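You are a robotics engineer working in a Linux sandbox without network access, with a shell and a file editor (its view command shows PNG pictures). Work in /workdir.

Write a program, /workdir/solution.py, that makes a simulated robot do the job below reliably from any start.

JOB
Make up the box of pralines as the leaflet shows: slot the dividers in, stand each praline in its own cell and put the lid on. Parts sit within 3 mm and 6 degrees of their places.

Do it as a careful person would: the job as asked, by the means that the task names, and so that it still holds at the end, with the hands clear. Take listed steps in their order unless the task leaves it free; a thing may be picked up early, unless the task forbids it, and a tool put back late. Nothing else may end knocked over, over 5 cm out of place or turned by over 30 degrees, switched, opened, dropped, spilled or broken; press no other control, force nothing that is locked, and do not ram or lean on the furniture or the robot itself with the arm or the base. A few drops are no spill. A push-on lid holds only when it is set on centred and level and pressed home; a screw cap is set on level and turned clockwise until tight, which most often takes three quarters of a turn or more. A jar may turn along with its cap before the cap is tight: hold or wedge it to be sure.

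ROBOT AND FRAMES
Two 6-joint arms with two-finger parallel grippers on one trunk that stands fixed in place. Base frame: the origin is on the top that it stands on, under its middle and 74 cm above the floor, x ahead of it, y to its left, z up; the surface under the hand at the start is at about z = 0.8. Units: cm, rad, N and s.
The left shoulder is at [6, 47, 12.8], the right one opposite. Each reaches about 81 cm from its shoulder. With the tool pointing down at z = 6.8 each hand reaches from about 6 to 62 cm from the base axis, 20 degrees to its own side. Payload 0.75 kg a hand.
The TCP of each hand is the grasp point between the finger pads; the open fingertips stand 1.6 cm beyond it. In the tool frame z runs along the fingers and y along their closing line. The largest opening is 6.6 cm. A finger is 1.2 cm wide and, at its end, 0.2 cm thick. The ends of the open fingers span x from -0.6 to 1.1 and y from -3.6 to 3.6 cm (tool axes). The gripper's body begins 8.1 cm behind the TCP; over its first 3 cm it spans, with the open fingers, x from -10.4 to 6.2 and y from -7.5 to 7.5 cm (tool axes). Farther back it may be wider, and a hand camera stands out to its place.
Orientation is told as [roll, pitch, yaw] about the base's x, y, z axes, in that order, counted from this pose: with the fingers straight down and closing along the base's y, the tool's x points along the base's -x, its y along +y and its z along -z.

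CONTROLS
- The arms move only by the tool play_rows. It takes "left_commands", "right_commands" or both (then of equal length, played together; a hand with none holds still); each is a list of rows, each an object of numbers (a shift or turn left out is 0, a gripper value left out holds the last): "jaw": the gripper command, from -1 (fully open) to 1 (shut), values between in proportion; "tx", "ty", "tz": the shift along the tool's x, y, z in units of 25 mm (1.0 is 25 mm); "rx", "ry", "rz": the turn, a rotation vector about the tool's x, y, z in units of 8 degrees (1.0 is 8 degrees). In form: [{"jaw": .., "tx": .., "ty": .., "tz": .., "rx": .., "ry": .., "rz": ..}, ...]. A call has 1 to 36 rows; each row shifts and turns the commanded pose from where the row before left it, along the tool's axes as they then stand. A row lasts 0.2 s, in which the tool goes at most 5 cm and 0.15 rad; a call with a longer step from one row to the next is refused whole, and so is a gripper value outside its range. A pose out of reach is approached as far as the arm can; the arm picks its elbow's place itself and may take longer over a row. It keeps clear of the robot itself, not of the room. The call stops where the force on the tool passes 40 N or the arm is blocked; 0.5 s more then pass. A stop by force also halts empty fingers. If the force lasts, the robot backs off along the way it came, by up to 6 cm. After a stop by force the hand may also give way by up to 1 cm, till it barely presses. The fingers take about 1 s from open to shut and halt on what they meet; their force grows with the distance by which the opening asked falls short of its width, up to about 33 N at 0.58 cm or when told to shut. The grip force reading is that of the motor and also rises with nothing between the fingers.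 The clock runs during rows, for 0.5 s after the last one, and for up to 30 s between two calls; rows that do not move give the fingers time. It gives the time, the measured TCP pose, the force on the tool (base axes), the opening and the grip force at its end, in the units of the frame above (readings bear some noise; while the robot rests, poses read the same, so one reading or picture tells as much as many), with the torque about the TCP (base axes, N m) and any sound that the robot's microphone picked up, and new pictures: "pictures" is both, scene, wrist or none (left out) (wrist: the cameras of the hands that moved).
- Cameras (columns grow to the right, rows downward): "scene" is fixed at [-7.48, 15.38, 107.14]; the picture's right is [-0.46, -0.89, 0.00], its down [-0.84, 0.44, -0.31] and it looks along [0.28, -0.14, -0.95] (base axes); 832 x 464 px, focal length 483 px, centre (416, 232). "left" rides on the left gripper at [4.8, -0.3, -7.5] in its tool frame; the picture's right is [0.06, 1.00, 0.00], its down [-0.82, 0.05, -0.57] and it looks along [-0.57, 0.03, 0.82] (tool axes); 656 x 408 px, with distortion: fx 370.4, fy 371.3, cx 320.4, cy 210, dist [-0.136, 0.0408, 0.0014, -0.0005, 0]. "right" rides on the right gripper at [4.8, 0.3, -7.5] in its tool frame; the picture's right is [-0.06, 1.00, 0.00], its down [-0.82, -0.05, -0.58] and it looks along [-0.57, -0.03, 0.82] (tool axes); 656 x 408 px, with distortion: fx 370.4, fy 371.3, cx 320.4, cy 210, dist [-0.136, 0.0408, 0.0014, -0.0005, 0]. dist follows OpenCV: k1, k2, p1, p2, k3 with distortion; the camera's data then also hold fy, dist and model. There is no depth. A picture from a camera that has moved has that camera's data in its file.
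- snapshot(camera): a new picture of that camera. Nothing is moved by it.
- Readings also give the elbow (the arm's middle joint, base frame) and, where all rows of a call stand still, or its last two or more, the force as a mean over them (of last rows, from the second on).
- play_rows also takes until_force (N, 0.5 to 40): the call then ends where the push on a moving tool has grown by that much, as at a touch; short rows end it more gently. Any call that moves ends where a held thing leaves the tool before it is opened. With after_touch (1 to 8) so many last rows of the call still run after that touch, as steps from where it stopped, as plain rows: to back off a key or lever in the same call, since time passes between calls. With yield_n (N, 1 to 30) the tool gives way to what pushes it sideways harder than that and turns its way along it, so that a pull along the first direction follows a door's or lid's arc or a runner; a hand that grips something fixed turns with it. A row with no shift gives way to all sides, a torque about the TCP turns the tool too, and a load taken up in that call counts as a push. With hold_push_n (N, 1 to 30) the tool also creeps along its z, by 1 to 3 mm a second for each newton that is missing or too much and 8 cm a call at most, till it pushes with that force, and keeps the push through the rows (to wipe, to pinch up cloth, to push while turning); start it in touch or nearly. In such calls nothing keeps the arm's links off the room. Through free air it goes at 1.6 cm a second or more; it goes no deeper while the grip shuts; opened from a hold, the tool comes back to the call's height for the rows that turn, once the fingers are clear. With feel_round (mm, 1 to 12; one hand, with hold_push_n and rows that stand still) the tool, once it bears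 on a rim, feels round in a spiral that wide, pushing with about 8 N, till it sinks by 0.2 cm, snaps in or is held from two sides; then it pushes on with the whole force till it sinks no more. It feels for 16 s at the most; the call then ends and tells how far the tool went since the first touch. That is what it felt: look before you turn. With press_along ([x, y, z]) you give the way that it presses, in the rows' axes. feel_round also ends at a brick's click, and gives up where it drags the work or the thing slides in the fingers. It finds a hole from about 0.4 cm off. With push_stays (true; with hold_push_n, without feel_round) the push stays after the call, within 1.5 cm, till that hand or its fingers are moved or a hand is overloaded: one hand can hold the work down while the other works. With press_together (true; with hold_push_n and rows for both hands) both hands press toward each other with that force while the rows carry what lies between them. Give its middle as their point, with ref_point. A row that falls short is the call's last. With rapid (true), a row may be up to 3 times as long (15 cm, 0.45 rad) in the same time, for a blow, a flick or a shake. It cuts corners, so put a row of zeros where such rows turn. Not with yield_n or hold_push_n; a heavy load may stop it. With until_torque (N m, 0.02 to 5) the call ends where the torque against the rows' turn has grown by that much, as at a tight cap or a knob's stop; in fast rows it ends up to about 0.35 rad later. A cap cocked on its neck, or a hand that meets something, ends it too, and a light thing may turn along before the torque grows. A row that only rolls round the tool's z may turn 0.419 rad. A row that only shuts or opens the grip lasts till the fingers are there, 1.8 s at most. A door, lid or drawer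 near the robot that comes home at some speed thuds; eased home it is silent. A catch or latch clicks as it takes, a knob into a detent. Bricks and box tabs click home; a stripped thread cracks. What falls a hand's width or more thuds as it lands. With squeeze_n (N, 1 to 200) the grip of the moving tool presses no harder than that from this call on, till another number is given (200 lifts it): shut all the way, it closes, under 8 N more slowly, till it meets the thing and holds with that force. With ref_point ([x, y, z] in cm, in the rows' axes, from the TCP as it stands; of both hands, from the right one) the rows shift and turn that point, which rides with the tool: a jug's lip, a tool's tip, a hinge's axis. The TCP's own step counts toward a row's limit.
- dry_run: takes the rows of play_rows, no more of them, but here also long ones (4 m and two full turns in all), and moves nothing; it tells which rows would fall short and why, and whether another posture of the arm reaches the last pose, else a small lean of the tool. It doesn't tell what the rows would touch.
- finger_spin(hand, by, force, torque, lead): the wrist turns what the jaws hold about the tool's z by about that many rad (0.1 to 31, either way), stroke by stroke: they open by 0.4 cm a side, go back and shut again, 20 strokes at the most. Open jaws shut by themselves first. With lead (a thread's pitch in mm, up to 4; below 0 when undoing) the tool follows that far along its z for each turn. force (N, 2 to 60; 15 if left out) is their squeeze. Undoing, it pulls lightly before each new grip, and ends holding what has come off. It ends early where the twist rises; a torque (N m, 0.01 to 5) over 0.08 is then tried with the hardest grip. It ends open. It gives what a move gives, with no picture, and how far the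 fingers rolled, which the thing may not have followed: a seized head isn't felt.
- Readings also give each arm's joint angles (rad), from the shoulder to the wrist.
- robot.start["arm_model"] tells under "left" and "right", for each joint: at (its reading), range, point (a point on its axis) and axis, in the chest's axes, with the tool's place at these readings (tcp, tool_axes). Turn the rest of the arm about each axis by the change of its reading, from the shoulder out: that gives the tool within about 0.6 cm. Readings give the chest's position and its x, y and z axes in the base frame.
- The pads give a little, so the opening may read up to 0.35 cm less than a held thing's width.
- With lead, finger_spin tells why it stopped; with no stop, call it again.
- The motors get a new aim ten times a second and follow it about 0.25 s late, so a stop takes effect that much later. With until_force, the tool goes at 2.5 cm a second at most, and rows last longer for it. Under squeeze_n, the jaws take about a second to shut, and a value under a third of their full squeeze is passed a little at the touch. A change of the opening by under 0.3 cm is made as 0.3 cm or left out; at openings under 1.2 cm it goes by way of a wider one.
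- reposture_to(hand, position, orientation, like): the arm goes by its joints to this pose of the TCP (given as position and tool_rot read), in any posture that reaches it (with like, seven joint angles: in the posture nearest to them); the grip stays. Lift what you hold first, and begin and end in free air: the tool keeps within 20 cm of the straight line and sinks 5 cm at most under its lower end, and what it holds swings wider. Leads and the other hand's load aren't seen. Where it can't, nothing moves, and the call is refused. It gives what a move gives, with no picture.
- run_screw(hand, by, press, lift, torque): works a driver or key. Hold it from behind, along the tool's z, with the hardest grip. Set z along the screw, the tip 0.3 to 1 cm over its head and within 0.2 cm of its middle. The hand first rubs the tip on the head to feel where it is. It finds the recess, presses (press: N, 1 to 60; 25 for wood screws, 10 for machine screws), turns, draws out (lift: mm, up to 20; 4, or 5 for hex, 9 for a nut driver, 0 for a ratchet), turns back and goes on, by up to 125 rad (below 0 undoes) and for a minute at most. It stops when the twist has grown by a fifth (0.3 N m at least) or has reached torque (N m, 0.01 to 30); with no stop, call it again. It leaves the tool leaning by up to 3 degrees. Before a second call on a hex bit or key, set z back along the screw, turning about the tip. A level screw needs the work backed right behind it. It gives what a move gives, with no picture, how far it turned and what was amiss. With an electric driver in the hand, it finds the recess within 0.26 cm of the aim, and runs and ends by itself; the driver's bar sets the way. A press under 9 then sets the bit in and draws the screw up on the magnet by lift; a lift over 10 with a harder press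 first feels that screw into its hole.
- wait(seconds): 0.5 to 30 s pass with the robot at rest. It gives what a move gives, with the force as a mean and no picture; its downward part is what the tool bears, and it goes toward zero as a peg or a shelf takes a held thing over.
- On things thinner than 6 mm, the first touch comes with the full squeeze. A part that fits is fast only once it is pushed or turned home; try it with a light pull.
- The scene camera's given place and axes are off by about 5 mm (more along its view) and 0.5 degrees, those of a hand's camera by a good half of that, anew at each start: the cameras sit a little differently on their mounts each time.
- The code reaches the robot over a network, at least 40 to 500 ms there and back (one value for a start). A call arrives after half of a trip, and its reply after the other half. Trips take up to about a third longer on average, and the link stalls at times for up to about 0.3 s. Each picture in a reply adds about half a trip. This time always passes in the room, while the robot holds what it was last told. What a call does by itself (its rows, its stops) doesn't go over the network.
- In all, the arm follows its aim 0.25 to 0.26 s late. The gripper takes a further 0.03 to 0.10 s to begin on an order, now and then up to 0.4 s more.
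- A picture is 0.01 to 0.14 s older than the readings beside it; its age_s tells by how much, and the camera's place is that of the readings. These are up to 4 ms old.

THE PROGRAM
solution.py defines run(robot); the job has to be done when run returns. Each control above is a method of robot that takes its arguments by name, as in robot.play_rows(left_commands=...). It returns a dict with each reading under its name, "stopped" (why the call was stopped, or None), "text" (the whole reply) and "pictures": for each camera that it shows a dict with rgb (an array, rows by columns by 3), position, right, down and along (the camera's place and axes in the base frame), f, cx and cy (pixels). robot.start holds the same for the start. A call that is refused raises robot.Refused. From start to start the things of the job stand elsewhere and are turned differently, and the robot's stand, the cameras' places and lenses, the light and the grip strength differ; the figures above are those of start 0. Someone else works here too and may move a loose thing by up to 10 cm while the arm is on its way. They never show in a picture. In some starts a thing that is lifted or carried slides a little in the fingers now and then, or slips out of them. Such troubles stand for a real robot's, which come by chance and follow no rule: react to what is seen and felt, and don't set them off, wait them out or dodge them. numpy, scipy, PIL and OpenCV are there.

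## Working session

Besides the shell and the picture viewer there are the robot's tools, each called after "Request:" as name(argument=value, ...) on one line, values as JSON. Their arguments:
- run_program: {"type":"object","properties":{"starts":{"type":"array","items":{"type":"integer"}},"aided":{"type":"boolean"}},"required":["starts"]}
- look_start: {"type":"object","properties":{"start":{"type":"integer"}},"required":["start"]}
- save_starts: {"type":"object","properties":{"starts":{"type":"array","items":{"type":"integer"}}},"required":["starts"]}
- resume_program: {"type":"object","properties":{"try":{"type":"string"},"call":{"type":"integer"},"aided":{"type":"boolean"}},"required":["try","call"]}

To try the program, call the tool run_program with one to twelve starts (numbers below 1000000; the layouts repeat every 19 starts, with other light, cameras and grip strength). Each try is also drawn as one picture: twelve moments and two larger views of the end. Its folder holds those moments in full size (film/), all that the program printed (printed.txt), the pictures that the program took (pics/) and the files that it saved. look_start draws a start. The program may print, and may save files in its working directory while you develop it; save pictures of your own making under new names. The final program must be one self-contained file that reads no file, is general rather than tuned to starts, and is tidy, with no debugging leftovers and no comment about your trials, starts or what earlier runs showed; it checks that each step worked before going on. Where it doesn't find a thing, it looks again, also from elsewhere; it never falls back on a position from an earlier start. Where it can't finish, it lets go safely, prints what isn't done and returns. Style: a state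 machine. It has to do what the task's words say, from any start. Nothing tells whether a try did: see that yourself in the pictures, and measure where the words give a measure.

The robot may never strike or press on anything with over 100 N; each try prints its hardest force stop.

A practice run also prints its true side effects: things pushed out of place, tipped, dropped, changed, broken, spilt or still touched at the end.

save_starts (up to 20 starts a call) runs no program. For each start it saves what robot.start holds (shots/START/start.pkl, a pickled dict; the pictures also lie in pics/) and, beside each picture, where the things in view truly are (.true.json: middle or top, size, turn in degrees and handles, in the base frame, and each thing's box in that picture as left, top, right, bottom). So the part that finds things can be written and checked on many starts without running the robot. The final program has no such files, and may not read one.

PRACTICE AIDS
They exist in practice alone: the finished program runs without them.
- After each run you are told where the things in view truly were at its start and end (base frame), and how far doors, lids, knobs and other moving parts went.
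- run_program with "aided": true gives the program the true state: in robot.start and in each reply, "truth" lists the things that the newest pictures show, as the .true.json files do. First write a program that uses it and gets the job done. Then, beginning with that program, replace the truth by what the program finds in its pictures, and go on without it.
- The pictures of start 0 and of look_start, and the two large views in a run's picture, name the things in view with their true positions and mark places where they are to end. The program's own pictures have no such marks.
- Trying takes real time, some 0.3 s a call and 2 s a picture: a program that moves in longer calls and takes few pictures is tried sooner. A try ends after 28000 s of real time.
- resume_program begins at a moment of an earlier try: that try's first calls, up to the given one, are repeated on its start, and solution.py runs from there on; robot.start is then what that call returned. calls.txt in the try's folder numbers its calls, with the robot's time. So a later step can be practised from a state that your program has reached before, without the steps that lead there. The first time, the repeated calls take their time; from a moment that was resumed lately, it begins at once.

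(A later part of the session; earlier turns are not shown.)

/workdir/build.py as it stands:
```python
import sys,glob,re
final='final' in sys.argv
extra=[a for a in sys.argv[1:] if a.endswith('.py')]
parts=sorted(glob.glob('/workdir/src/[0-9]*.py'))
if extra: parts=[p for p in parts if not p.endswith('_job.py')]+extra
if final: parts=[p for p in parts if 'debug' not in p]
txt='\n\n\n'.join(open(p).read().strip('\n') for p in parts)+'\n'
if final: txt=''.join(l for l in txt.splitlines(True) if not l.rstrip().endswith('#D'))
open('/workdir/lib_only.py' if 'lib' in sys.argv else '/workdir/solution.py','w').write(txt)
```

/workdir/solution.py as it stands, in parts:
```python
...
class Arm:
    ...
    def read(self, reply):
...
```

```bash
cd /workdir && sed -n 260,284p src/90_job.py; cat src/10_geometry.py src/60_room.py src/70_planning.py
```

```text
    def confirm(self, pictures, spotted):
        """The loose things that are truly where some were spotted."""
        found = [search_body(pictures, thing.kind, self.room.guesses(thing)) for thing in spotted]
        note("  confirm", pictures[0].index, [(t.kind.name[:2], round(float(t.merit), 1), t.place, round(np.degrees(tilt_of(t.pose)))) for t in found])  #D
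        return surest([thing for thing in found if thing.merit * thing.colour_share(pictures) > 0.7 * thing.kind.least_merit
                       and thing.place[2] > 0.6 and all(np.linalg.norm(thing.place - other.place) > 1.5 for other in self.seated())])

    def plan_move(self, arms):
        others = [other for other in self.things if distance(other.place, self.thing.place) > 2.2]
        planner = Planner(self.room, self.arms, self.thing, others)
        return best_plan(plan for arm in arms for plan in planner.plans(arm, self.free_seats(self.thing.kind)))

    def choose(self):
        """Check the box wherever there is doubt; else pick what to fetch next, in the leaflet's order."""
        if not self.lid_fell and (self.unchecked or not self.box_checked):
            return self.check_cell if self.unchecked else self.check_box
        kind = LID if self.lid_fell else next(kind for kind in PRALINES + [LID] if self.free_seats(kind))
        self.thing = max((thing for thing in self.things if thing.kind is kind), key=lambda thing: thing.merit, default=None)
        if self.thing is None:
            self.thing, self.box_checked = Thing(kind, np.eye(4)), kind is LID
            raise Setback(f"no {kind.name} is in sight", self.survey)
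        return self.inspect

    def inspect(self):
        """Look at the chosen thing from close by, and plan its move."""
"""Make up a box of pralines: slot the dividers in, fill the cells and put the lid on.

Lengths are in cm and angles in rad. A pose is a 4 x 4 matrix in the base frame.
"""
from dataclasses import dataclass
from itertools import product

import cv2
import numpy as np
from scipy.ndimage import map_coordinates
from scipy.optimize import least_squares
from scipy.spatial.transform import Rotation


class Setback(Exception):
    """A step did not work. The job goes on from the given state, or else tries the same one again."""

    def __init__(self, reason, state=None):
        super().__init__(reason)
        self.state = state


# ---------------------------------------------------------------- geometry

UP = np.array([0.0, 0.0, 1.0])
POINTING_DOWN = np.diag([-1.0, 1.0, -1.0, 1.0])


def shift(x=0.0, y=0.0, z=0.0):
    pose = np.eye(4)
    pose[:3, 3] = x, y, z
    return pose


def turn(x=0.0, y=0.0, z=0.0):
    """The pose that turns by a rotation vector."""
    pose = np.eye(4)
    pose[:3, :3] = cv2.Rodrigues(np.array([x, y, z], float))[0]
    return pose


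def to_pose(vector):
    return shift(*vector[:3]) @ turn(*vector[3:])


def to_vector(pose):
    return np.r_[pose[:3, 3], Rotation.from_matrix(pose[:3, :3]).as_rotvec()]


def invert(pose):
    inverse = np.eye(4)
    inverse[:3, :3] = pose[:3, :3].T
    inverse[:3, 3] = -pose[:3, 3] @ pose[:3, :3]
    return inverse


def apply(pose, points):
    return np.asarray(points, float) @ pose[:3, :3].T + pose[:3, 3]


def difference(goal, pose):
    """The shift and turn, in base axes, that lead from pose to goal."""
    return np.r_[goal[:3, 3] - pose[:3, 3], Rotation.from_matrix(goal[:3, :3] @ pose[:3, :3].T).as_rotvec()]


def nudge(pose, change):
    """The pose shifted, and turned about its own origin, in base axes."""
    moved = turn(*change[3:]) @ pose
    moved[:3, 3] = pose[:3, 3] + change[:3]
    return moved


def on_table(x, y, yaw):
    return shift(x, y) @ turn(z=yaw)


def tool_at(place, yaw=0.0, lean=0.0):
    """A tool pose that points down; a lean swings its fingers the way that its camera looks."""
    return shift(*place) @ turn(z=yaw) @ turn(y=-lean) @ POINTING_DOWN


def bearing(vector):
    return np.arctan2(vector[1], vector[0])


def wrap(angle, period=2 * np.pi):
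    return (angle + period / 2) % period - period / 2


def unit(vectors):
    return vectors / (np.linalg.norm(vectors, axis=-1, keepdims=True) + 1e-12)


def lattice(*spans):
    """All points of a grid about the origin, from a half width and a step for each axis."""
    return np.array(list(product(*(step * np.arange(-round(half / step), round(half / step) + 1) for half, step in spans))))


def distance(a, b):
    """The distance between two places as seen from above."""
    return float(np.hypot(a[0] - b[0], a[1] - b[1]))
# ---------------------------------------------------------------- keeping clear

HAND_BODY = np.array([*product(np.linspace(-10.4, 6.2, 6), np.linspace(-7.5, 7.5, 5), (-8.1, -11.1)),
                      *product((-5, 0, 5), (-5, 0, 5), (-15, -19, -23)),
                      *product((-2.9, 1.8), (-6.5, 0, 6.5), (-5.5,)), (6.5, 0, -6.0)])
HAND = np.r_[HAND_BODY, [(0, y, z) for y in (-2, 2) for z in (-2.5, 1.5)]]
FINGER_END = np.array([(x, y, 1.55 - back) for back in (0, 0.15, 0.3, 0.5, 0.75, 1, 1.5, 2.2, 3)
                       for x in (-0.38 - 0.3 * back, 0.22, 0.8 + 0.19 * back) for y in (0, 0.2 + 0.44 * back)])
TIPS = shift(0.22, 0, 1.55)  # the middle of the fingertips in the tool's frame
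LEAFLET_LEAN, LEAFLET_WIDTH = np.radians(33), 41
POSTS = np.array([(0, 0, 3.5), (6, 47, 6.5), (6, -47, 6.5)])  # x, y and radius of the trunk and of the arms' feet


def finger_points(opening):
    """Points that the ends of both fingers pass as they close on a praline, in the tool's frame."""
    return np.concatenate([(FINGER_END + [0, half, 0]) * [1, side, 1] for half in np.arange(opening / 2, 0.7, -0.17) for side in (1, -1)])


def gap_between_hands(one, other):
    return np.linalg.norm(apply(one, HAND)[:, None] - apply(other, HAND), axis=2).min()


def on_map(chart, places):
    return sample(chart, ((np.asarray(places)[..., :2] - MAP[0, 0, :2]) / MAP_STEP)[..., ::-1])


def distances_to(mask):
    return MAP_STEP * cv2.distanceTransform((~mask).astype(np.uint8), cv2.DIST_L2, 5)


def distinct(things):
    """The things without those that lie where an earlier one does."""
    kept = []
    for thing in things:
        if all(distance(thing.place, other.place) > 2.2 for other in kept):
            kept.append(thing)
    return kept


def surest(things):
    return distinct(sorted(things, key=lambda thing: -thing.merit))


class Room:
    """The table as seen in a set of pictures: where it is bare, and where the slab, the leaflet and the wall are."""

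    def __init__(self, pictures, box):
        self.box, self.bow = box, None
        views = [(picture.arm, *picture.from_above(0.7)) for picture in pictures]
        bare, known = np.zeros((2, *MAP.shape[:2]), bool)
        for arm, rgb, seen in views:
            usual = np.median(np.concatenate([np.log(own[mask] + 4) for owner, own, mask in views if owner is arm]) @ [1, -1, 0])
            logs = cv2.GaussianBlur(np.log(rgb + 4), (0, 0), 0.8)
            bare |= seen & (logs @ [1, -1, 0] < min(usual, -0.06) + 0.05) & (logs @ [0, 1, -1] < 0.5) & (logs @ [0, 1, -1] > 0)
            known |= seen
        bulky = cv2.morphologyEx((known & ~bare).astype(np.uint8), cv2.MORPH_OPEN, np.ones((17, 17), np.uint8)) > 0
        self.gaps = distances_to(bulky) - distances_to(~bulky)
        self.elbow_room = distances_to(bulky | ~known)
        self.far_end = MAP[bare.sum(1) > 60, 0, 0].max()
        self.leaflet = self.find_leaflet()
        self.debug = bare, known, bulky  #D

    def find_leaflet(self):
        """The pose of the middle of the leaflet's foot: a strip of its width behind the box is covered, the rim of it is not."""
        probes = lattice((2, 1), (LEAFLET_WIDTH / 2 + 2, 1), (0, 1)) + [0.5, 0.5, 0]
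        weights = np.where((probes[:, 0] > 0) & (np.abs(probes[:, 1]) < LEAFLET_WIDTH / 2), 1, -1)
        trials = np.array([self.box @ on_table(x + 24, y, yaw) for x, y, yaw in lattice((10, 0.7), (16, 1), (0.28, 0.04))])
        covered = on_map(self.gaps, probes @ trials[:, :3, :3].swapaxes(1, 2) + trials[:, None, :3, 3]) < 0
        return trials[(covered @ weights).argmax()]

    def is_open(self, place):
        """Whether a loose thing may stand at a place, rather than it being part of the leaflet or of the wall."""
        x, y, _ = apply(invert(self.leaflet), place)
        return (x < -0.5 or abs(y) > LEAFLET_WIDTH / 2 + 1) and place[0] < self.far_end

    def at_box(self, place):
        """Whether a place is over the box or its holder."""
        return (np.abs(apply(invert(self.box), place))[:2] < (9.2, 11.2)).all()

    def is_free(self, points, margin):
        """Whether points keep off the leaflet, the wall and the robot's posts."""
        x, y, z = apply(invert(self.leaflet), points).T
        by_leaflet = (z * np.sin(LEAFLET_LEAN) - x * np.cos(LEAFLET_LEAN) < margin) & (np.abs(y) < LEAFLET_WIDTH / 2 + margin) & (z < 26)
        by_posts = np.linalg.norm(points[:, None, :2] - POSTS[:, :2], axis=2) < POSTS[:, 2] + margin
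        return not (by_leaflet.any() or by_posts.any() or points[:, 0].max() > self.far_end - margin)

    def is_clear(self, tool, margin=1.3):
        """Whether a hand keeps clear of the table, of bulky things and of all that stands up from it."""
        body = apply(tool, HAND_BODY)
        too_low = body[:, 2] < margin + RIM * (on_map(self.gaps, body) < 2.5)
        return not too_low.any() and self.is_free(np.r_[body, apply(tool, [(0, -4, 1.6), (0, 4, 1.6)])], margin)

    def make_way(self, tool, load):
        """A pose on a hand's way, raised over the lid and drawn to the table's middle until the hand and its load are clear."""
        if self.bow is not None and distance(tool[:3, 3], self.bow) < 14:
            tool = shift(z=max(0, 11 - tool[2, 3])) @ tool
        for _ in range(20):
            if self.is_clear(tool, 1.0) and (not len(load) or self.is_free(apply(tool, load), 3.0)):
                break
            tool = shift(0.6 * np.sign(self.box[0, 3] - tool[0, 3]), 0, 0.2) @ tool
        return tool

    def finger_room(self, tool, opening, others=()):
        """The least gap between the open hand and the table, the slab, the box and other pralines."""
        points = apply(tool, finger_points(opening))
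        x, y, z = apply(invert(self.box), points).T
        to_walls = np.minimum(np.abs(wrap(x - PITCH / 2, PITCH)), np.abs(wrap(y, PITCH))) - 0.11
        gap = np.min([points[:, 2], np.maximum(on_map(self.gaps, points), points[:, 2] - SLAB),
                      np.max([to_walls, z - RIM, np.abs(x) - 6.6, np.abs(y) - 8.6], 0)])
        for part, radius in ((points, 1.6), (apply(tool, HAND_BODY), 3.0)) if others else ():
            gap = min(gap, np.linalg.norm(part[:, None] - [other.place for other in others], axis=2).min() - radius)
        return gap

    def least_rise(self, tool, opening):
        """How much a tool has to be raised for its fingers to fit."""
        return next((rise for rise in np.arange(0, 2, 0.05) if self.finger_room(shift(z=rise) @ tool, opening) > 0.02), 2)

    def free_places(self, things):
        """Places on the bare table, and how far each is from the nearest thing."""
        places = MAP[::6, ::6].reshape(-1, 3)
        room = on_map(self.elbow_room, places)
        for thing in things:
            room = np.minimum(room, np.linalg.norm((places - thing.place)[:, :2], axis=1) - (11.5 if thing.kind is LID else 1.5))
        return places[room > 2.7], room[room > 2.7]

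    def is_empty(self, cell, pictures):
        """Whether the blue floor of a cell shows in most places that its walls do not hide."""
        floor, blue = apply(self.box, lattice((1.5, 0.25), (1.5, 0.25), (0, 1)) + [*cell, FLOOR]), [True]
        for picture in pictures:
            pixels = picture.pixels(floor[shows_over_walls(picture, floor)])
            blue += list(sample(picture.rgb @ [-1, 0, 1], pixels[sample(picture.clear, pixels) > 0.5]) > 0)
        return np.mean(blue) > 0.5

    def guesses(self, thing):
        """The places along the ray on which a thing was seen at which it could rest."""
        floors = [0, SLAB, 2.3, 3.2] if self.at_box(thing.place) else [0, SLAB]
        return [thing.on_ray(floor + thing.kind.seat_height - FLOOR) for floor in floors]

    def is_loose(self, blob, picture, seated):
        """Whether a blob may be a loose thing. Pralines at the box count only in pictures that are anchored to it."""
        if blob.kind is LID or not self.at_box(blob.place):
            return self.is_open(blob.place)
        return picture.box is not None and all(
            distance(blob.on_ray(RIM), thing.place) > 1.3 for thing in seated if thing.kind is blob.kind)

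    def spot(self, pictures, seated=()):
        """The lid and the pralines, but for those seated in their cells, as they show in pictures; the surest first."""
        found = []
        for picture in pictures:
            for blob in spot_blobs(picture, PRALINES, 1.9) + spot_blobs(picture, [LID], LID_HEIGHT + 1.15):
                if self.is_loose(blob, picture, seated):
                    turns = attitudes(blob.kind)[{LID: slice(None), LAYERED: slice(0, 11, 3)}.get(blob.kind, slice(0, 1))]
                    starts = np.concatenate([shift(*place) @ turns for place in self.guesses(blob)])
                    reach = round(170 / np.linalg.norm(blob.place - picture.pose[:3, 3]))
                    poses, scores = fit_body([picture], blob.kind.body, starts, (0.5, 0.5, 0.1, 0.1, 0.1, 0.1),
                                             [max(2, int(reach * share)) for share in (1, 1, 0.7, 0.45, 0.3)])
                    if scores.max() > 1.5:
                        found.append(Thing(blob.kind, stood_up(poses[scores.argmax()]), blob.merit * scores.max(), blob.ray))
        return surest(found)
# ---------------------------------------------------------------- planning

LEANS = np.radians(np.arange(-18, 28, 9))
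TIPPING_LEANS = np.radians(np.arange(-36, 43, 6))
GOOD_TURN = np.radians(65)  # a lying praline that is turned by less and not stood up may roll back
GRIP_PLAYS = (2.0, 1.2, 0.6)  # how much wider than a thing the fingers may come down on it


@dataclass(eq=False)
class Plan:
    """An arm's way to move a thing: the tool's pose in the thing's frame, and the pose in which the thing is to end."""
    cost: float
    arm: Arm
    grip: np.ndarray
    opening: float
    goal: np.ndarray
    cell: tuple = None


def cheapest(options):
    return min(options, key=lambda option: option[0], default=(np.inf, None, None))


class Planner:
    """Plans the next move of a thing: to a seat if it can, else upright or nearer by way of the table."""

    def __init__(self, room, arms, thing, others):
        self.room, self.arms, self.thing, self.others = room, arms, thing, others
        self.standing = thing.kind is LID or tilt_of(thing.pose) < UPRIGHT
        self.astray = thing.kind is not LID and room.at_box(thing.place)

    def strain(self, arm, tool):
        """How awkward a pose is for an arm; infinite where it cannot work."""
        if not (arm.chain.reaches(shift(z=3) @ tool) and arm.chain.reaches(tool) and self.room.is_clear(tool)):
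            return np.inf
        return np.sum((arm.chain.to_polar(tool)[3:] / [0.3, 0.3, 1.6]) ** 2) + 0.7 * max(0, 3.5 - arm.chain.slack(tool))

    def crowding(self, tool, opening):
        return 30 * max(0, 0.7 - self.room.finger_room(tool, opening, self.others)) ** 2

    def tool_on(self, place, yaw, lean):
        """The tool with its fingertips on the thing if its middle is at a place."""
        kind = self.thing.kind
        if self.standing:
            return tool_at(place + (kind.grip_height - kind.body.height / 2) * UP, yaw, lean) @ invert(TIPS)
        return tool_at(place, yaw, lean) @ shift(z=0.4) @ invert(TIPS)

    def fitted(self, tool):
        """How the fingers best fit round the thing, as cost, tool pose and opening; in the box they may have to stay high."""
        width, options = self.thing.kind.body.width(self.thing.pose, tool[:3, 1]), []
        for play in GRIP_PLAYS:
            rise = self.room.least_rise(tool, width + play) if self.astray else 0
            raised = shift(z=rise) @ tool
            options.append((self.crowding(raised, width + play) + 1.2 * (2 - play) ** 2 + 25 * rise ** 2, raised, width + play))
        return cheapest(options)

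    def grips(self, arm, lean):
        """The best grip at a lean for each way in which the thing then tilts, as cost, tool pose, opening and that tilt."""
        pose, found = self.thing.pose, {}
        step = np.pi / 12 if self.thing.kind in ROUND else np.pi / 2
        for yaw in bearing(pose[:3, 0] if self.standing else pose[:3, 2]) + np.arange(0, 2 * np.pi, step):
            tool = self.tool_on(self.thing.place, yaw, lean)
            strain = self.strain(arm, tool)
            if np.isfinite(strain):
                ahead, aside, upward = pose[:3, 2] @ turn(z=yaw)[:3, :3]
                tilt = 0 if self.standing else np.arctan2(ahead, upward) if abs(aside) < 0.3 else np.nan
                cost, tool, opening = self.fitted(tool)
                cost += strain + (0 if self.standing else 3 * abs(aside))
                found.setdefault(str(np.sign(tilt)), []).append((cost, tool, opening, tilt))
        return [cheapest(options) for options in found.values()]

    def onto_seat(self, arm, tool, seats):
        """The best way to take the thing from a grip to one of some seats, as cost, its pose there and the cell."""
        kind, grip, options = self.thing.kind, invert(self.thing.pose) @ tool, []
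        facing = turn(z=np.pi / 2 - bearing(tool[:3, 1])) @ self.thing.pose if kind in ROUND else np.eye(4)
        facing[:3, 3] = 0
        for (cell, seat), eighth in product(seats.items(), range(0, 8, 4 if kind is LID else 1 if kind in ROUND else 2)):
            goal = seat @ turn(z=eighth * np.pi / 4) @ facing
            far_side = 6 - arm.side * np.clip(seat[1, 3] - self.room.box[1, 3], -6, 6)
            options.append((self.strain(arm, shift(z=0.5) @ goal @ grip) + 0.3 * (eighth % 2 == 0) + 0.08 * far_side, goal, cell))
        return cheapest(options)

    def resting_places(self, arm, seats):
        """The few free places on the table from which the thing is best taken on, each with a cost."""
        def stretch(other, places):
            return np.maximum(np.linalg.norm((places - other.chain.shoulder)[..., :2], axis=-1) - 52, 0) ** 2 / 25

        places, room = self.room.free_places(self.others)
        costs = 0.03 * np.linalg.norm(places - self.thing.place, axis=1)
        if self.standing:
            ends = np.array([seat[:3, 3] for seat in seats.values()])
            costs += 1.5 * np.maximum(4.5 - room, 0) + stretch(arm, places)
            costs += np.min([stretch(other, places) + stretch(other, ends).min() for other in self.arms], 0)
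        else:
            costs += 0.7 * np.maximum(11 - room, 0) + (np.linalg.norm((places - arm.chain.shoulder)[:, :2], axis=1) - 37) ** 2 / 30
        chosen = []
        for _ in range(10):
            chosen.append((costs.min(), places[costs.argmin()]))
            costs = np.where(np.linalg.norm(places - chosen[-1][1], axis=1) < 3.5, np.inf, costs)
        return chosen

    def onto_table(self, arm, lean, places):
        """The best way to end with a lean at one of some places, with room for a further turn, as cost, place and yaw."""
        options = []
        for (cost, place), yaw in product(places, np.arange(0, 2 * np.pi, np.pi / 6)):
            if cost < cheapest(options)[0]:
                tool = self.tool_on(place + 1.3 * UP, yaw, lean)
                cost += self.strain(arm, tool)
                for roll in (-1.5, 1.5) if tilt_of(self.thing.pose) > 1.4 and np.isfinite(cost) else ():
                    again = self.tool_on(place + 1.3 * UP + roll * turn(z=yaw)[:3, 0], yaw, lean - np.copysign(GOOD_TURN, lean))
                    cost += min(15, self.strain(arm, again)) / 2
                options.append((cost + self.crowding(tool, 3.9) if np.isfinite(cost) else cost, place, yaw))
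        return cheapest(options)

    def work_left(self, goal):
        """The cost of the tilt that the thing still has at a goal."""
        tilt = 0 if self.standing else tilt_of(goal)
        return 30 * tilt + 20 * (tilt > 0.45 and tilt_of(self.thing.pose) - tilt < GOOD_TURN - 0.02)

    def plans(self, arm, seats):
        thing, places, ends = self.thing, None, {}
        for lean in LEANS if self.standing else TIPPING_LEANS:
            for cost, tool, opening, tilt in self.grips(arm, lean):
                grip = invert(thing.pose) @ tool
                if self.standing and not self.astray:
                    more, goal, cell = self.onto_seat(arm, tool, seats)
                    yield Plan(cost + more, arm, grip, opening, goal, cell)
                    if more < 3 or thing.kind is LID:
                        continue
                places = places or self.resting_places(arm, seats)
                for end in [lean] if self.standing or np.isnan(tilt) else TIPPING_LEANS:
                    if end not in ends:
                        ends[end] = self.onto_table(arm, end, places)
                    more, place, yaw = ends[end]
                    if np.isfinite(more):
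                        goal = tool_at((0, 0, 0), yaw, end) @ invert(grip)
                        goal[:3, 3] = place + thing.kind.body.rest_height(goal) * UP
                        yield Plan(cost + more + 4 + self.work_left(goal), arm, grip, opening, goal)

    def pinches(self, arm, across, opening):
        """Grips on the thing where it stands that close along a bearing."""
        for side, lean in product((-1, 1), LEANS):
            tool = self.tool_on(self.thing.place, across + side * np.pi / 2, lean)
            yield Plan(self.strain(arm, tool), arm, invert(self.thing.pose) @ tool, opening, self.thing.pose)


def best_plan(plans):
    return min((plan for plan in plans if np.isfinite(plan.cost)), key=lambda plan: plan.cost, default=None)
```

```bash
cd /workdir && cat src/35_pralines.py
```

```text
# ---------------------------------------------------------------- pralines

SLAB = 1.4  # the height of the marble slab
UPRIGHT = 0.12  # the largest tilt that counts as standing


class Body:
    """A convex body from a profile of (radius, height, whether that ring shows as a line), its origin half way up.

    lines are further edges that show from above. Steps in tone under faint count for little.
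    Red foil mirrors its surroundings at its rim; there its true outline shows as a small step in red.
    """

    def __init__(self, sides, profile, faint, lines=(), foil=False):
        radii, heights, marked = np.array(profile, float).T
        self.radius, self.height, self.faint, self.foil = radii.max(), heights.max(), faint, foil
        angles = 2 * np.pi * (np.arange(sides) + 0.5) / sides
        ring = np.c_[np.cos(angles), np.sin(angles), np.zeros(sides)] / np.cos(np.pi / sides)
        corners = radii[:, None, None] * ring + (heights - self.height / 2)[:, None, None] * UP
        around, upward = np.roll(corners, -1, 1) - corners, np.diff(corners, axis=0)
        walls = unit(np.cross(around[:-1], upward))
        faces = np.concatenate([np.tile(-UP, (1, sides, 1)), walls, np.tile(UP, (1, sides, 1))])
        edges = [(corners[i, j], around[i, j], faces[i, j], faces[i + 1, j], marked[i]) for i, j in np.ndindex(around.shape[:2])]
        edges += [(corners[i, j], upward[i, j], walls[i, j], walls[i, j - 1], 0) for i, j in np.ndindex(upward.shape[:2])]
        edges += [(start, end - start, UP, UP, 1) for start, end in np.array(lines)]
        pieces = []
        for start, along, *rest in edges:
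            count = max(1, round(np.linalg.norm(along) / 0.25))
            pieces += [(start + along * (k + 0.5) / count, along / count, *rest) for k in range(count)]
        self.points, self.steps, self.one_face, self.other_face, self.marked = map(np.array, zip(*pieces))
        self.corners = corners.reshape(-1, 3)

    def rest_height(self, pose):
        """How high the middle is over the lowest point."""
        return -(self.corners @ pose[2, :3]).min()

    def width(self, pose, direction):
        return np.ptp(self.corners @ (direction @ pose[:3, :3]))

    def visible(self, poses, eye):
        """For many poses: the indices of the pose and of each piece of edge that shows from a place."""
        eyes = np.einsum("nij,ni->nj", poses[:, :3, :3], eye - poses[:, :3, 3])
        one, other = (eyes @ face.T > (face * self.points).sum(1) for face in (self.one_face, self.other_face))
        return np.nonzero((one != other) | (one & (self.marked > 0)))


@dataclass(eq=False)
class Kind:
    """A kind of loose thing. It stands out by contrast or more in the blend mix of log red, green and blue,
    and colours bounds its log ratios of red to green and of green to blue."""
    name: str
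    body: Body
    grip_height: float
    mix: tuple
    contrast: float
    colours: tuple
    least_merit: float = 3.0
    squeeze: float = 2.5

    @property
    def seat_height(self):
        """How high its middle is when it is in its place."""
        return FLOOR + self.body.height / 2 + LID_HEIGHT * (self is LID)

    def has_colour(self, logs):
        ratios, (low, high) = -np.diff(logs, axis=-1), np.transpose(self.colours)
        return ((ratios > low) & (ratios < high)).all(-1)


DARK = Kind("dark praline", Body(32, [(1.39, 0, 1), (1.38, 1.25, 0), (1.18, 1.79, 0), (0.92, 2.09, 1), (0.73, 2.18, 1),
                                      (0.46, 2.27, 0)], 0.3), 1.05, (1, -1.7, 0), 0.3, ((0.08, 0.95), (-0.25, 0.7)))
CHERRY = Kind("cherry praline", Body(32, [(1.0, 0, 1), (1.4, 0.51, 0), (1.4, 1.58, 0), (0.99, 2.2, 0), (0.33, 2.49, 0)], 0.7, foil=True),
              1.1, (1, -1, 0), 0.6, ((1.1, 4), (-0.6, 0.4)), 1.8)
PISTACHIO = Kind("pistachio praline", Body(32, [(1.17, 0, 1), (1.38, 0.27, 0), (1.38, 1.96, 1), (1.09, 2.25, 1)], 0.2),
                 1.4, (-1, 2, -1), 0.2, ((-0.4, 0), (0.5, 1.6)))
LAYERED = Kind("layered praline", Body(4, [(1.17, 0, 1), (1.17, 0.85, 1), (1.17, 1.43, 1), (1.17, 2.28, 1)], 0.25),
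               1.3, (0.3, 1, -1.02), 0.05, ((0, 0.3), (0.13, 0.52)))
PRALINES = [DARK, CHERRY, PISTACHIO, LAYERED]  # in the leaflet's order
ROUND = PRALINES[:3]
PATTERN = {(PITCH * (1 - row), PITCH * (1.5 - column)): kind
           for row, kinds in enumerate([(CHERRY, LAYERED, PISTACHIO, DARK),
                                        (CHERRY, DARK, DARK, CHERRY),
                                        (DARK, PISTACHIO, LAYERED, CHERRY)]) for column, kind in enumerate(kinds)}

ON_TOP = (0, 0)  # the cell of the lid
LID_HEIGHT = 3.15
LID_OUTLINE = np.concatenate([lattice((9.3, 3.1), (7.3, 3.65), (0, 1)) - depth * UP for depth in (1.1, 1.1 + LID_HEIGHT)])
RIBBON = [[(2.2 * end, side, -1.135), (9 * end, side, -1.135)] for end in (1, -1) for side in (0.39, -0.39)]
RIBBON += [[(9 * end, -0.39, -1.135), (9 * end, 0.39, -1.135)] for end in (1, -1)]
LID = Kind("lid", Body(24, [(1.08, 0, 0), (1.52, 0.72, 0), (1.58, 1.3, 0), (1.43, 1.75, 0), (1.02, 2.27, 0)], 0.5, RIBBON),
           0.55, (0.5, 0.5, -1), 0.25, ((0.05, 0.7), (0.55, 2)), 4.0, 9.0)


@dataclass(eq=False)
class Thing:
    """A praline, or the lid by its bow, with the pose of its middle and how sure the sighting is."""
    kind: Kind
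    pose: np.ndarray
    merit: float = 0.0
    ray: tuple = (0, 0, -1)

    @property
    def place(self):
        return self.pose[:3, 3]

    def on_ray(self, height):
        """The place at a height on the ray along which it was seen."""
        return self.place + np.array(self.ray) * (height - self.place[2]) / min(self.ray[2], -0.2)

    def colour_share(self, pictures):
        """How much of its middle has the colour of its kind."""
        middle = self.place + lattice((0.6, 0.3), (0.6, 0.3), (0, 1))[None]
        colours = [cv2.remap(picture.rgb, picture.pixels(middle).astype(np.float32), None, cv2.INTER_LINEAR) for picture in pictures]
        return self.kind.has_colour(np.log(np.array(colours) + 4)).mean()


def spot_blobs(picture, kinds, height):
    """The things that show as blobs of about 3 cm in their kind's colour, as if they were at a height."""
    rgb, seen = picture.from_above(height)
    logs = np.log(rgb + 4)
    middles = cv2.GaussianBlur(logs, (0, 0), 0.45 / MAP_STEP)
    seen = cv2.erode(seen.astype(np.uint8), np.ones((3, 3), np.uint8)) > 0
    ring = [np.round(2.4 / MAP_STEP * np.array([np.cos(a), np.sin(a)])).astype(int) for a in np.arange(10) * np.pi / 5]
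    blobs = []
    for kind in kinds:
        outer = np.where(seen, middles @ np.float32(kind.mix), 99)
        inner = np.where(seen, cv2.GaussianBlur(logs @ np.float32(kind.mix), (0, 0), 0.75 / MAP_STEP), np.float32(-99))
        for peak in np.argwhere((inner == cv2.dilate(inner, np.ones((9, 9), np.uint8))) & seen & kind.has_colour(middles)):
            around = np.sort(outer[tuple(np.clip(peak + ring, 0, np.array(seen.shape) - 1).T)])
            strength = (inner[tuple(peak)] - around[-4]) / kind.contrast
            if strength > 1:
                place = MAP[tuple(peak)] + height * UP
                blobs.append(Thing(kind, shift(*place), strength, unit(place - picture.pose[:3, 3])))
    return blobs


def colour_steps(picture, pixels, normals, reach, body):
    """The offset of the nearest clear step in colour along each normal, and how clear it is (0 to 1)."""
    steps = np.arange(-reach - 2, reach + 2.1, dtype=np.float32)
    where = pixels.astype(np.float32)[:, None] + steps[:, None] * normals.astype(np.float32)[:, None]
    profile = np.concatenate([cv2.remap(picture.tones, part, None, cv2.INTER_LINEAR, borderMode=cv2.BORDER_REPLICATE)
                              for part in np.array_split(where, len(where) // 30000 + 1)])
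    change = profile[:, 2:] - profile[:, :-2]
    if body.foil and reach < 6:
        change *= 0.07 * (profile[:, 2:] + profile[:, :-2])
        change[..., 0] *= np.interp(profile[:, 1:-1, 1] / profile[:, 1:-1, 0], (0.5, 0.65), (0.4, 4.5))
    rise = np.sqrt(np.einsum("nsc,nsc->ns", change, change))
    before, peak, after = rise[:, :-2], rise[:, 1:-1], rise[:, 2:]
    clarity = (peak >= after) * (peak > before) * np.maximum(peak - 0.35 * body.faint, 0) / (peak + 0.7 * body.faint)
    best = np.arange(len(pixels)), (clarity * np.exp(-0.5 * (steps[2:-2] / reach) ** 2)).argmax(1)
    vertex = 0.5 * (before[best] - after[best]) / np.minimum(before[best] - 2 * peak[best] + after[best], -1e-6)
    return steps[2:-2][best[1]] + np.clip(vertex, -0.5, 0.5), clarity[best]


def shows_over_walls(picture, places):
    """Whether places are not hidden by the walls of the cells."""
    if picture.box is None:
        return True
    points, eye = (apply(invert(picture.box), part) for part in (places, picture.pose[:3, 3]))
    to_rim = (eye - points) * (RIM - points[:, 2:]) / (eye[2] - points[:, 2:])
    in_cell = wrap(points[:, :2] - [0, PITCH / 2], PITCH) + to_rim[:, :2]
    return (points[:, 2] > RIM) | (np.abs(points[:, :2]) > (6, 8)).any(1) | (np.abs(in_cell) < PITCH / 2 - 0.2).all(1)


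def by_trial(trials, parts):
    """Rows of values sorted into one line for each trial, filled up with zeros."""
    tables = []
    for trial, part in zip(trials, parts):
        column = np.arange(len(trial)) - np.searchsorted(trial, trial)
        tables.append(np.zeros((trial[-1] + 1, column.max() + 1) + part.shape[1:]))
        tables[-1][trial, column] = part
    return np.concatenate(tables, 1)


def fit_body(pictures, body, poses, leeway, reaches=(8, 8, 6, 4, 3, 2)):
    """Fit many trial poses at once, each within a leeway along and about the base's axes; give poses and scores."""
    poses, count = np.array(poses), len(pictures)
    prior = np.diag(np.r_[leeway, np.full(3 * count, 0.07)] ** -2)
    moved = np.zeros((len(poses), len(prior)))
    for reach in reaches:
        trials, views = [], []
        for k, picture in enumerate(pictures):
            camera, own = picture.pose, slice(6 + 3 * k, 9 + 3 * k)
            trial, piece = body.visible(poses, camera[:3, 3])
            arms, steps = (np.einsum("nij,nj->ni", poses[trial, :3, :3], part[piece]) for part in (body.points, body.steps))
            rays = arms + poses[trial, :3, 3] + moved[trial, own] - camera[:3, 3]
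            seen = rays @ camera[:3, :3]
            pixels, normals = picture.edge_normals(seen, steps @ camera[:3, :3])
            across = np.cross(unit(rays), steps)
            jacobian = np.zeros((len(trial), len(prior)))
            jacobian[:, :3] = jacobian[:, own] = unit(across) * picture.focal[0] / seen[:, 2:]
            jacobian[:, 3:6] = np.cross(arms, jacobian[:, :3])
            length = np.linalg.norm(across, axis=1) * sample(picture.clear, pixels)
            length *= shows_over_walls(picture, arms + poses[trial, :3, 3])
            trials.append(trial)
            views.append((jacobian, length, *colour_steps(picture, pixels, normals, reach, body)))
        jacobian, length, misses, clarity = (by_trial(trials, parts) for parts in zip(*views))
        left = misses
        for _ in range(2):
            weighted = (jacobian * (4 * length * clarity / (1 + (left / (0.35 * reach)) ** 2))[..., None]).swapaxes(1, 2)
            change = np.linalg.solve(weighted @ jacobian + prior, weighted @ misses[..., None] - (moved @ prior)[..., None])
            left = misses - (jacobian @ change)[..., 0]
        moved += change[..., 0]
        poses[:, :3, :3] = Rotation.from_rotvec(change[:, 3:6, 0]).as_matrix() @ poses[:, :3, :3]
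        poses[:, :3, 3] += change[:, :3, 0]
    return poses, (length * (clarity * np.exp(-0.5 * (left / 0.9) ** 2) - 0.3)).sum(1) / count


def tilt_of(pose):
    return np.arccos(np.clip(pose[..., 2, 2], -1, 1))


def attitudes(kind, rough=False):
    """Turns that cover the ways in which a kind may lie."""
    if kind is LID:
        turns = [(yaw, tilt) for tilt in (0, 0.15, -0.15) for yaw in np.arange(36) * np.pi / 36][:36 if rough else None:1 + rough]
    elif kind in ROUND:
        turns = [(2.4 * k, np.arccos(1 - k / 60)) for k in range(0, 121, 12 if rough else 1)]
    else:
        turns = [(yaw, tilt) for tilt in (0, np.pi / 2) for yaw in np.arange(0, np.pi / 2 + tilt, np.pi / 22)][::1 + rough]
    return np.array([turn(z=yaw) @ turn(y=tilt) for yaw, tilt in turns])


def stood_up(pose):
    return shift(*pose[:3, 3]) @ turn(z=bearing(pose[:3, 1]) - np.pi / 2)


def search_body(pictures, kind, places):
    """The thing of a kind that lies near one of some places; in doubt it stands upright."""
    body, turns, rough, leeway = kind.body, attitudes(kind), attitudes(kind, True), (1, 1, 0.25, 0.06, 0.06, 0.1)
    starts = [shift(*(place + offset)) @ rough for place in places for offset in lattice((0.45, 0.45), (0.45, 0.45), (0, 1))]
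    poses, scores = fit_body(pictures, body, np.concatenate(starts), leeway)
    poses = np.r_[poses[np.argsort(-scores)[:10]], shift(*poses[scores.argmax(), :3, 3]) @ turns]
    poses, scores = fit_body(pictures, body, poses, leeway)
    best = poses[np.argsort(-scores)[:5]]
    upright, free = (refine_body(pictures, kind, group, (1, 1, 0.2, lean, lean, 0.1))
                     for group, lean in (([stood_up(pose) for pose in best], 0.002), (best, 0.06)))
    STATE["rival"] = upright.merit, free.merit, np.degrees(tilt_of(free.pose))  #D
    tilted = tilt_of(free.pose) > (0.07 if kind is LID else UPRIGHT)
    return free if tilted and free.merit > 1.08 * upright.merit + 0.3 else upright


def refine_body(pictures, kind, poses, leeway, span=0.15):
    """The best fit from a few poses, each tried with shifts of up to span along the axes in which it is free."""
    shifts = [shift(*offset) for offset in lattice(*((span * (free > 0.2), 0.15) for free in leeway[:3]))]
    poses, scores = fit_body(pictures, kind.body, [step @ pose for pose in poses for step in shifts], leeway, (6, 5, 4, 3, 2))
    return Thing(kind, poses[scores.argmax()], scores.max())
```

```bash
cd /workdir && cat src/40_arm.py src/50_calibration.py
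```

```text
# ---------------------------------------------------------------- arms

MOVING_JOINTS = [0, 1, 3, 4, 5, 6]
FRICTION = np.array([2.7, 11, 5, 3, 3, 2.5]) / 1000  # how far each joint trails its command
SAG = np.array([0, 15, 5, 0, 0, 0]) / 1000  # how far its load draws it off
WIDEST = 6.6
ROW_UNITS = np.repeat([2.5, np.radians(8)], 3)


class Chain:
    """The kinematics of one arm."""

    def __init__(self, model, chest):
        self.home = np.array(model["at"])[MOVING_JOINTS]
        self.limits = np.array(model["range"])[MOVING_JOINTS]
        self.points = np.array(model["point"])[MOVING_JOINTS] + chest
        self.axes = unit(np.array(model["axis"])[MOVING_JOINTS])
        self.tool = shift(*(chest + model["tcp"]))
        self.tool[:3, :3] = Rotation.from_matrix(np.array(model["tool_axes"]).T).as_matrix()
        self.shoulder = self.points[1]
        self.wrist = apply(invert(self.tool), self.points[4])
        self.upper_arm, self.forearm = np.linalg.norm(np.diff(self.points[[1, 2, 4]], axis=0), axis=1)

    def links(self, joints):
        """How each link has moved from where it was at the start."""
        links = [np.eye(4)]
        for point, axis, angle in zip(self.points, self.axes, joints - self.home):
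            link = turn(*(axis * angle))
            link[:3, 3] = point - link[:3, :3] @ point
            links.append(links[-1] @ link)
        return np.array(links[1:])

    def pose(self, joints):
        return self.links(joints)[-1] @ self.tool

    def jacobian(self, joints):
        links = self.links(joints)
        axes = np.einsum("nij,nj->ni", links[:, :3, :3], self.axes)
        points = np.einsum("nij,nj->ni", links[:, :3, :3], self.points) + links[:, :3, 3]
        return np.r_[np.cross(axes, (links[-1] @ self.tool)[:3, 3] - points).T, axes.T]

    def solve(self, pose, joints):
        """The joint angles next to the given ones that put the tool at pose."""
        for _ in range(25):
            jacobian, error = self.jacobian(joints), difference(pose, self.pose(joints))
            step = np.linalg.solve(jacobian.T @ jacobian + 1e-5 * np.eye(6), jacobian.T @ error)
            joints = joints + step * 0.4 / max(0.4, np.abs(step).max())
            if np.abs(step).max() < 1e-4:
                break
        return joints

    def slack(self, pose):
        """How far the arm is from being stretched out with the tool at pose."""
        return self.upper_arm + self.forearm - np.linalg.norm(apply(pose, self.wrist) - self.shoulder)

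    def reaches(self, pose, spare=0.8):
        """Whether a pose is well within the joints' ranges and away from a straight wrist."""
        wrist = apply(pose, self.wrist) - self.shoulder
        length, outward = np.linalg.norm(wrist), unit(wrist * [1, 1, 0])
        if length > self.upper_arm + self.forearm - spare or wrist @ outward < 10:
            return False
        pitch = np.arcsin(wrist[2] / length) - np.arccos(
            (length ** 2 + self.forearm ** 2 - self.upper_arm ** 2) / (2 * length * self.forearm))
        forearm = np.cos(pitch) * outward + np.sin(pitch) * UP
        bend_axis = np.cross(forearm, pose[:3, 2])
        return (0.3 < np.arccos(forearm @ pose[:3, 2]) < 2.08 and bend_axis @ np.cross(UP, outward) > 0.15
                and unit(bend_axis) @ pose[:3, 1] > -0.9)

    def to_polar(self, pose):
        """A pose as radius, bearing and height about the shoulder, with the tool's lean and twist."""
        place = pose[:3, 3] - self.shoulder * [1, 1, 0]
        facing = turn(z=-bearing(place)) @ pose
        axis = np.cross(-UP, facing[:3, 2])
        lean = unit(axis) * np.arccos(np.clip(-facing[2, 2], -1, 1))
        twist = bearing(-(turn(*-lean) @ facing)[:3, 0])
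        return np.array([np.hypot(*place[:2]), bearing(place), place[2], lean[0], lean[1], twist])

    def from_polar(self, polar):
        radius, angle, height, lean_x, lean_y, twist = polar
        return (on_table(*self.shoulder[:2], angle) @ shift(radius, 0, height) @ turn(lean_x, lean_y)
                @ turn(z=twist) @ POINTING_DOWN)


class Arm:
    """One arm, moved by true poses: its joint errors and the lag from friction are made up for."""

    def __init__(self, robot, name):
        self.robot, self.name = robot, name
        self.side = 1 if name == "left" else -1
        self.chain = Chain(robot.start["arm_model"][name], np.array(robot.start["chest position"]))
        self.joint_errors = np.zeros(6)
        self.read(robot.start)
        self.command = self.joints
        self.ways = np.zeros(6)
        self.mount = to_pose(MOUNTS[name])
        self.room = None
        self.taken_at = None  # where the fingers shut on what they hold

    def read(self, reply):
        self.reading = shift(*reply[f"{self.name}_position"])
        self.reading[:3, :3] = Rotation.from_euler("xyz", reply[f"{self.name}_tool_rot"]).as_matrix()
        self.reading = self.reading @ POINTING_DOWN
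        self.joints = self.chain.solve(self.reading, np.array(reply[f"{self.name}_joint angles"])[MOVING_JOINTS])
        self.opening = reply[f"{self.name}_opening"]
        self.push = reply[f"{self.name}_wrist_force"][2]
        self.grip_force = reply[f"{self.name}_grip_force"]  #D
        self.reply = reply  #D

    @property
    def pose(self):
        return self.chain.pose(self.joints + self.joint_errors)

    def play(self, rows, **options):
        for first in range(0, len(rows), 36):
            try:
                reply = self.robot.play_rows(**{f"{self.name}_commands": rows[first:first + 36]}, **options)
            except self.robot.Refused as refusal:
                self.command = self.joints
                raise Setback(f"a move of the {self.name} arm was refused: {refusal}")
            self.read(reply)
            if reply["stopped"]:
                self.command = self.joints
                if "left the tool" in reply["stopped"]:
                    self.taken_at = None
                raise Setback(f"the {self.name} arm was stopped: {reply['stopped']}")

    def joints_for(self, pose):
        """The readings at which the tool is truly at a pose."""
        return self.chain.solve(pose, self.joints + self.joint_errors) - self.joint_errors

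    def command_for(self, joints, ways):
        """The command under which the joints, moving in the given ways, come to these angles."""
        load = np.hypot(*(apply(self.chain.pose(joints), self.chain.wrist) - self.chain.shoulder)[:2]) / 42
        return joints - SAG * [0, load, 1, 1, 1, 1] + ways * FRICTION * [1, load, 1, 1, 1, 1]

    def rows_to(self, command):
        """Take up a new command, and give the rows that lead to it from the last one."""
        step = to_vector(invert(self.chain.pose(self.command)) @ self.chain.pose(command)) / ROW_UNITS
        pieces = int(max(np.linalg.norm(step[:3]) / 1.9, np.linalg.norm(step[3:]))) + 1
        self.command = command
        return [dict(zip(("tx", "ty", "tz", "rx", "ry", "rz"), (step / pieces).tolist()))] * pieces

    def follow(self, path, trust=0.7):
        """Go through joint angles, and put a share of what is missed at the end down to drift of the command."""
        rows, last, ways = [], self.joints, np.zeros(6)
        for joints in path:
            change = joints - last
            moving = np.abs(change) > np.where(change * self.ways < 0, 0.001 + 0.35 * FRICTION, 0.0015)
            self.ways = np.where(moving, np.sign(change), self.ways)
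            ways, last = np.where(moving, self.ways, ways), np.where(moving, joints, last)
            rows += self.rows_to(np.where(ways != 0, self.command_for(joints, ways), self.command))
        self.play(rows + [{}])
        if trust:
            LAGS.append((self.name, self.joints.copy(), ways, self.joints - path[-1], len(rows), STATE["tag"]))  #D
            self.command = np.clip(self.command + trust * np.abs(ways) * (self.joints - path[-1]),
                                   self.command_for(self.joints, -1.5), self.command_for(self.joints, 1.5))

    def move(self, *goals, speed=2.5, **options):
        """Go along straight lines through poses, at speed cm a row, easing into the last."""
        path, pose, joints = [], self.pose, self.joints + self.joint_errors
        for goal in goals:
            change = difference(goal, pose)
            count = int(np.ceil(max(np.linalg.norm(change[:3]) / speed, np.linalg.norm(change[3:]) / 0.1, 1)))
            shares = np.arange(1, count + 1) / count
            if goal is goals[-1]:
                shares = np.r_[shares[:-1], 1 - 0.4 / count, 1 - 0.12 / count, 1]
            for share in shares:
                joints = self.chain.solve(self.within_reach(nudge(pose, share * change)), joints)
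                path.append(joints - self.joint_errors)
            pose = goal
        self.follow(path, **options)

    def travel(self, goal, height, speed=3.5, load=()):
        """Swing round the shoulder to a pose, no lower on the way than height.

        load are points of a wide thing in the tool's frame, which is kept level and clear.
        """
        start, end = (self.chain.to_polar(pose) for pose in (self.pose, goal))
        corners = [start.copy(), end.copy()]
        for corner in corners:
            corner[2] = max(corner[2], height)
        count = int(np.ceil(np.abs((corners[1] - corners[0]) / [3, 0.06, 3, 0.08, 0.08, 0.1]).max() * 3.5 / speed))
        poses = [self.chain.from_polar(polar) for polar in np.linspace(*corners, count + 1)]
        for pose in poses if len(load) else ():
            pose[:3, :3] = (turn(z=bearing(pose[:3, 1]) - bearing(goal[:3, 1])) @ goal)[:3, :3]
        if self.room:
            poses = [self.room.make_way(pose, load) for pose in poses]
        self.move(*poses[int(start[2] >= height):len(poses) - int(end[2] >= height)], goal, speed=speed * 1.3)

    def approach(self, goal, tolerance=0.07, tries=5, origin=2.3 * UP):
        """Come to a pose from a little way off, again and again, until the tool is close enough to it.

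        Every joint runs in over some way, so that it is known on which side its friction leaves it.
        """
        target = self.joints_for(goal)
        straight = self.joints_for(self.within_reach(shift(*origin) @ goal)) - target
        run_up = np.where(straight < 0, -1, 1) * np.maximum(np.abs(straight), 0.008)
        shares = (1, 1, 1, 0.7, 0.45, 0.2, 0) if np.linalg.norm(origin) < 1.5 else (1, 1, 0.7, 0.45, 0.25, 0.1, 0)
        for count in range(tries):
            way_back = [target + share * straight for share in (0.3, 0.6, 1)] if count else []
            self.follow(way_back + [target + share * run_up for share in shares], 1.4 / (2 + count))
            error = difference(goal, self.pose)
            if np.abs(error * [1, 1, 0.4, 4, 4, 8]).max() < tolerance * (1 + 0.15 * count):
                break
        note("  approach", count + 1, error * np.repeat([10, 57.3], 3))  #D
        self.check_arrival(goal, 0.8)

    def bear_down(self, force):
        """Lower the command bit by bit until the tool pushes down with a force."""
        for _ in range(4):
            if self.push < force:
                self.play(self.rows_to(self.chain.solve(shift(z=-0.25) @ self.chain.pose(self.command), self.command)) + [{}])

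    def check_arrival(self, goal, tolerance):
        if np.linalg.norm(difference(goal, self.pose)[:3]) > tolerance:
            self.command = self.joints
            raise Setback(f"the {self.name} hand did not get to its place")

    def viewpoint(self, target, gap, twist=0.0, lean=0.0):
        """A pose from which the camera looks at a place, twisted and leant from looking outward."""
        pose = tool_at((0, 0, 0), bearing(target - self.chain.shoulder) + twist, lean)
        camera = pose @ self.mount
        return self.within_reach(shift(*(target - camera[:3, 3] - gap * camera[:3, 2])) @ pose, 1.5)

    def within_reach(self, pose, spare=0.4):
        """The pose, drawn level towards the shoulder as far as needed."""
        inward = unit((self.chain.shoulder - apply(pose, self.chain.wrist)) * [1, 1, 0])
        for _ in range(5):
            pose = shift(*(inward * max(0.0, spare - self.chain.slack(pose)))) @ pose
        return pose

    def open_to(self, width):
        self.taken_at = None
        self.play([{"jaw": float(np.clip(1 - 2 * width / WIDEST, -1, 1))}])

    def squeeze(self, force):
        self.play([{"jaw": 1.0}], squeeze_n=force)
        self.taken_at = self.pose

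    def lift_off(self):
        """Draw the open fingers straight up and out."""
        self.move(shift(z=0.8) @ self.pose, shift(z=3.5) @ self.pose, speed=0.6, trust=0)

    def look(self):
        picture = Picture(self.robot.snapshot(camera=self.name)["pictures"][self.name], self)
        record(picture)  #D
        return picture


MOUNTS = {"left": np.array([4.625, -0.19, -7.629, -0.49, -0.462, 1.46]),
          "right": np.array([4.688, 0.236, -7.522, -0.469, -0.499, 1.574])}
# ---------------------------------------------------------------- calibration

class Calibration:
    """Joint errors of the arms and places of the fixed things, from sightings by the hand cameras."""

    def __init__(self, arms):
        self.arms = arms
        self.places = {}
        self.sightings = []

    def pose_of(self, name):
        return on_table(*self.places[name])

    def add(self, name, picture, fit):
        chain, joints, thing = picture.arm.chain, picture.joints + picture.arm.joint_errors, self.pose_of(name)
        slides, turns = chain.jacobian(joints).reshape(2, 3, 6)
        slides = slides + np.cross(turns.T, thing[:3, 3] - chain.pose(joints)[:3, 3]).T
        play = 0.0015 * np.r_[thing[:3, :3].T @ slides, thing[:3, :3].T @ turns]
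        spread = np.linalg.inv(fit.information) + play @ play.T + np.diag(np.repeat([0.03, 0.001], 3) ** 2)
        self.sightings.append((name, picture.arm, picture.joints, fit.pose, np.linalg.inv(np.linalg.cholesky(spread))))
        self.solve()

    def solve(self):
        names = list(self.places)
        reaches = [arm.chain.jacobian(arm.chain.home)[:3] for arm in self.arms]

        def unpack(values):
            return dict(zip(self.arms, values[:12].reshape(2, 6))), dict(zip(names, values[12:].reshape(-1, 3)))

        def misses(values):
            errors, places = unpack(values)
            rows = [values[:12] / 0.045, (values[12:] - start[12:]) / 100]
            rows += [reach @ errors[arm] / 0.7 for arm, reach in zip(self.arms, reaches)]
            for name, arm, joints, seen, weight in self.sightings:
                camera = arm.chain.pose(joints + errors[arm]) @ arm.mount
                rows.append(weight @ to_vector(invert(camera @ seen) @ on_table(*places[name])))
            return np.concatenate(rows)

        start = np.concatenate([arm.joint_errors for arm in self.arms] + [self.places[name] for name in names])
        result = least_squares(misses, start, jac=lambda v: numeric_jacobian(misses, v), x_scale="jac",
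                               loss="soft_l1", f_scale=2.5, max_nfev=20, ftol=1e-4)
        errors, self.places = unpack(result.x)
        self.residual = result.fun[18 + 3 * len(names):].reshape(-1, 6)  #D
        for arm in self.arms:
            arm.joint_errors = errors[arm]
```

```bash
cd /workdir && python build.py && python -c "import ast;ast.parse(open('solution.py').read())" && df -h . | tail -1 && du -sh runs && python -m pyflakes solution.py 2>&1 | head
```

```text
/dev/vda        252G  2.9G   79G   4% /
1.3G	runs
python3.13: No module named pyflakes
```

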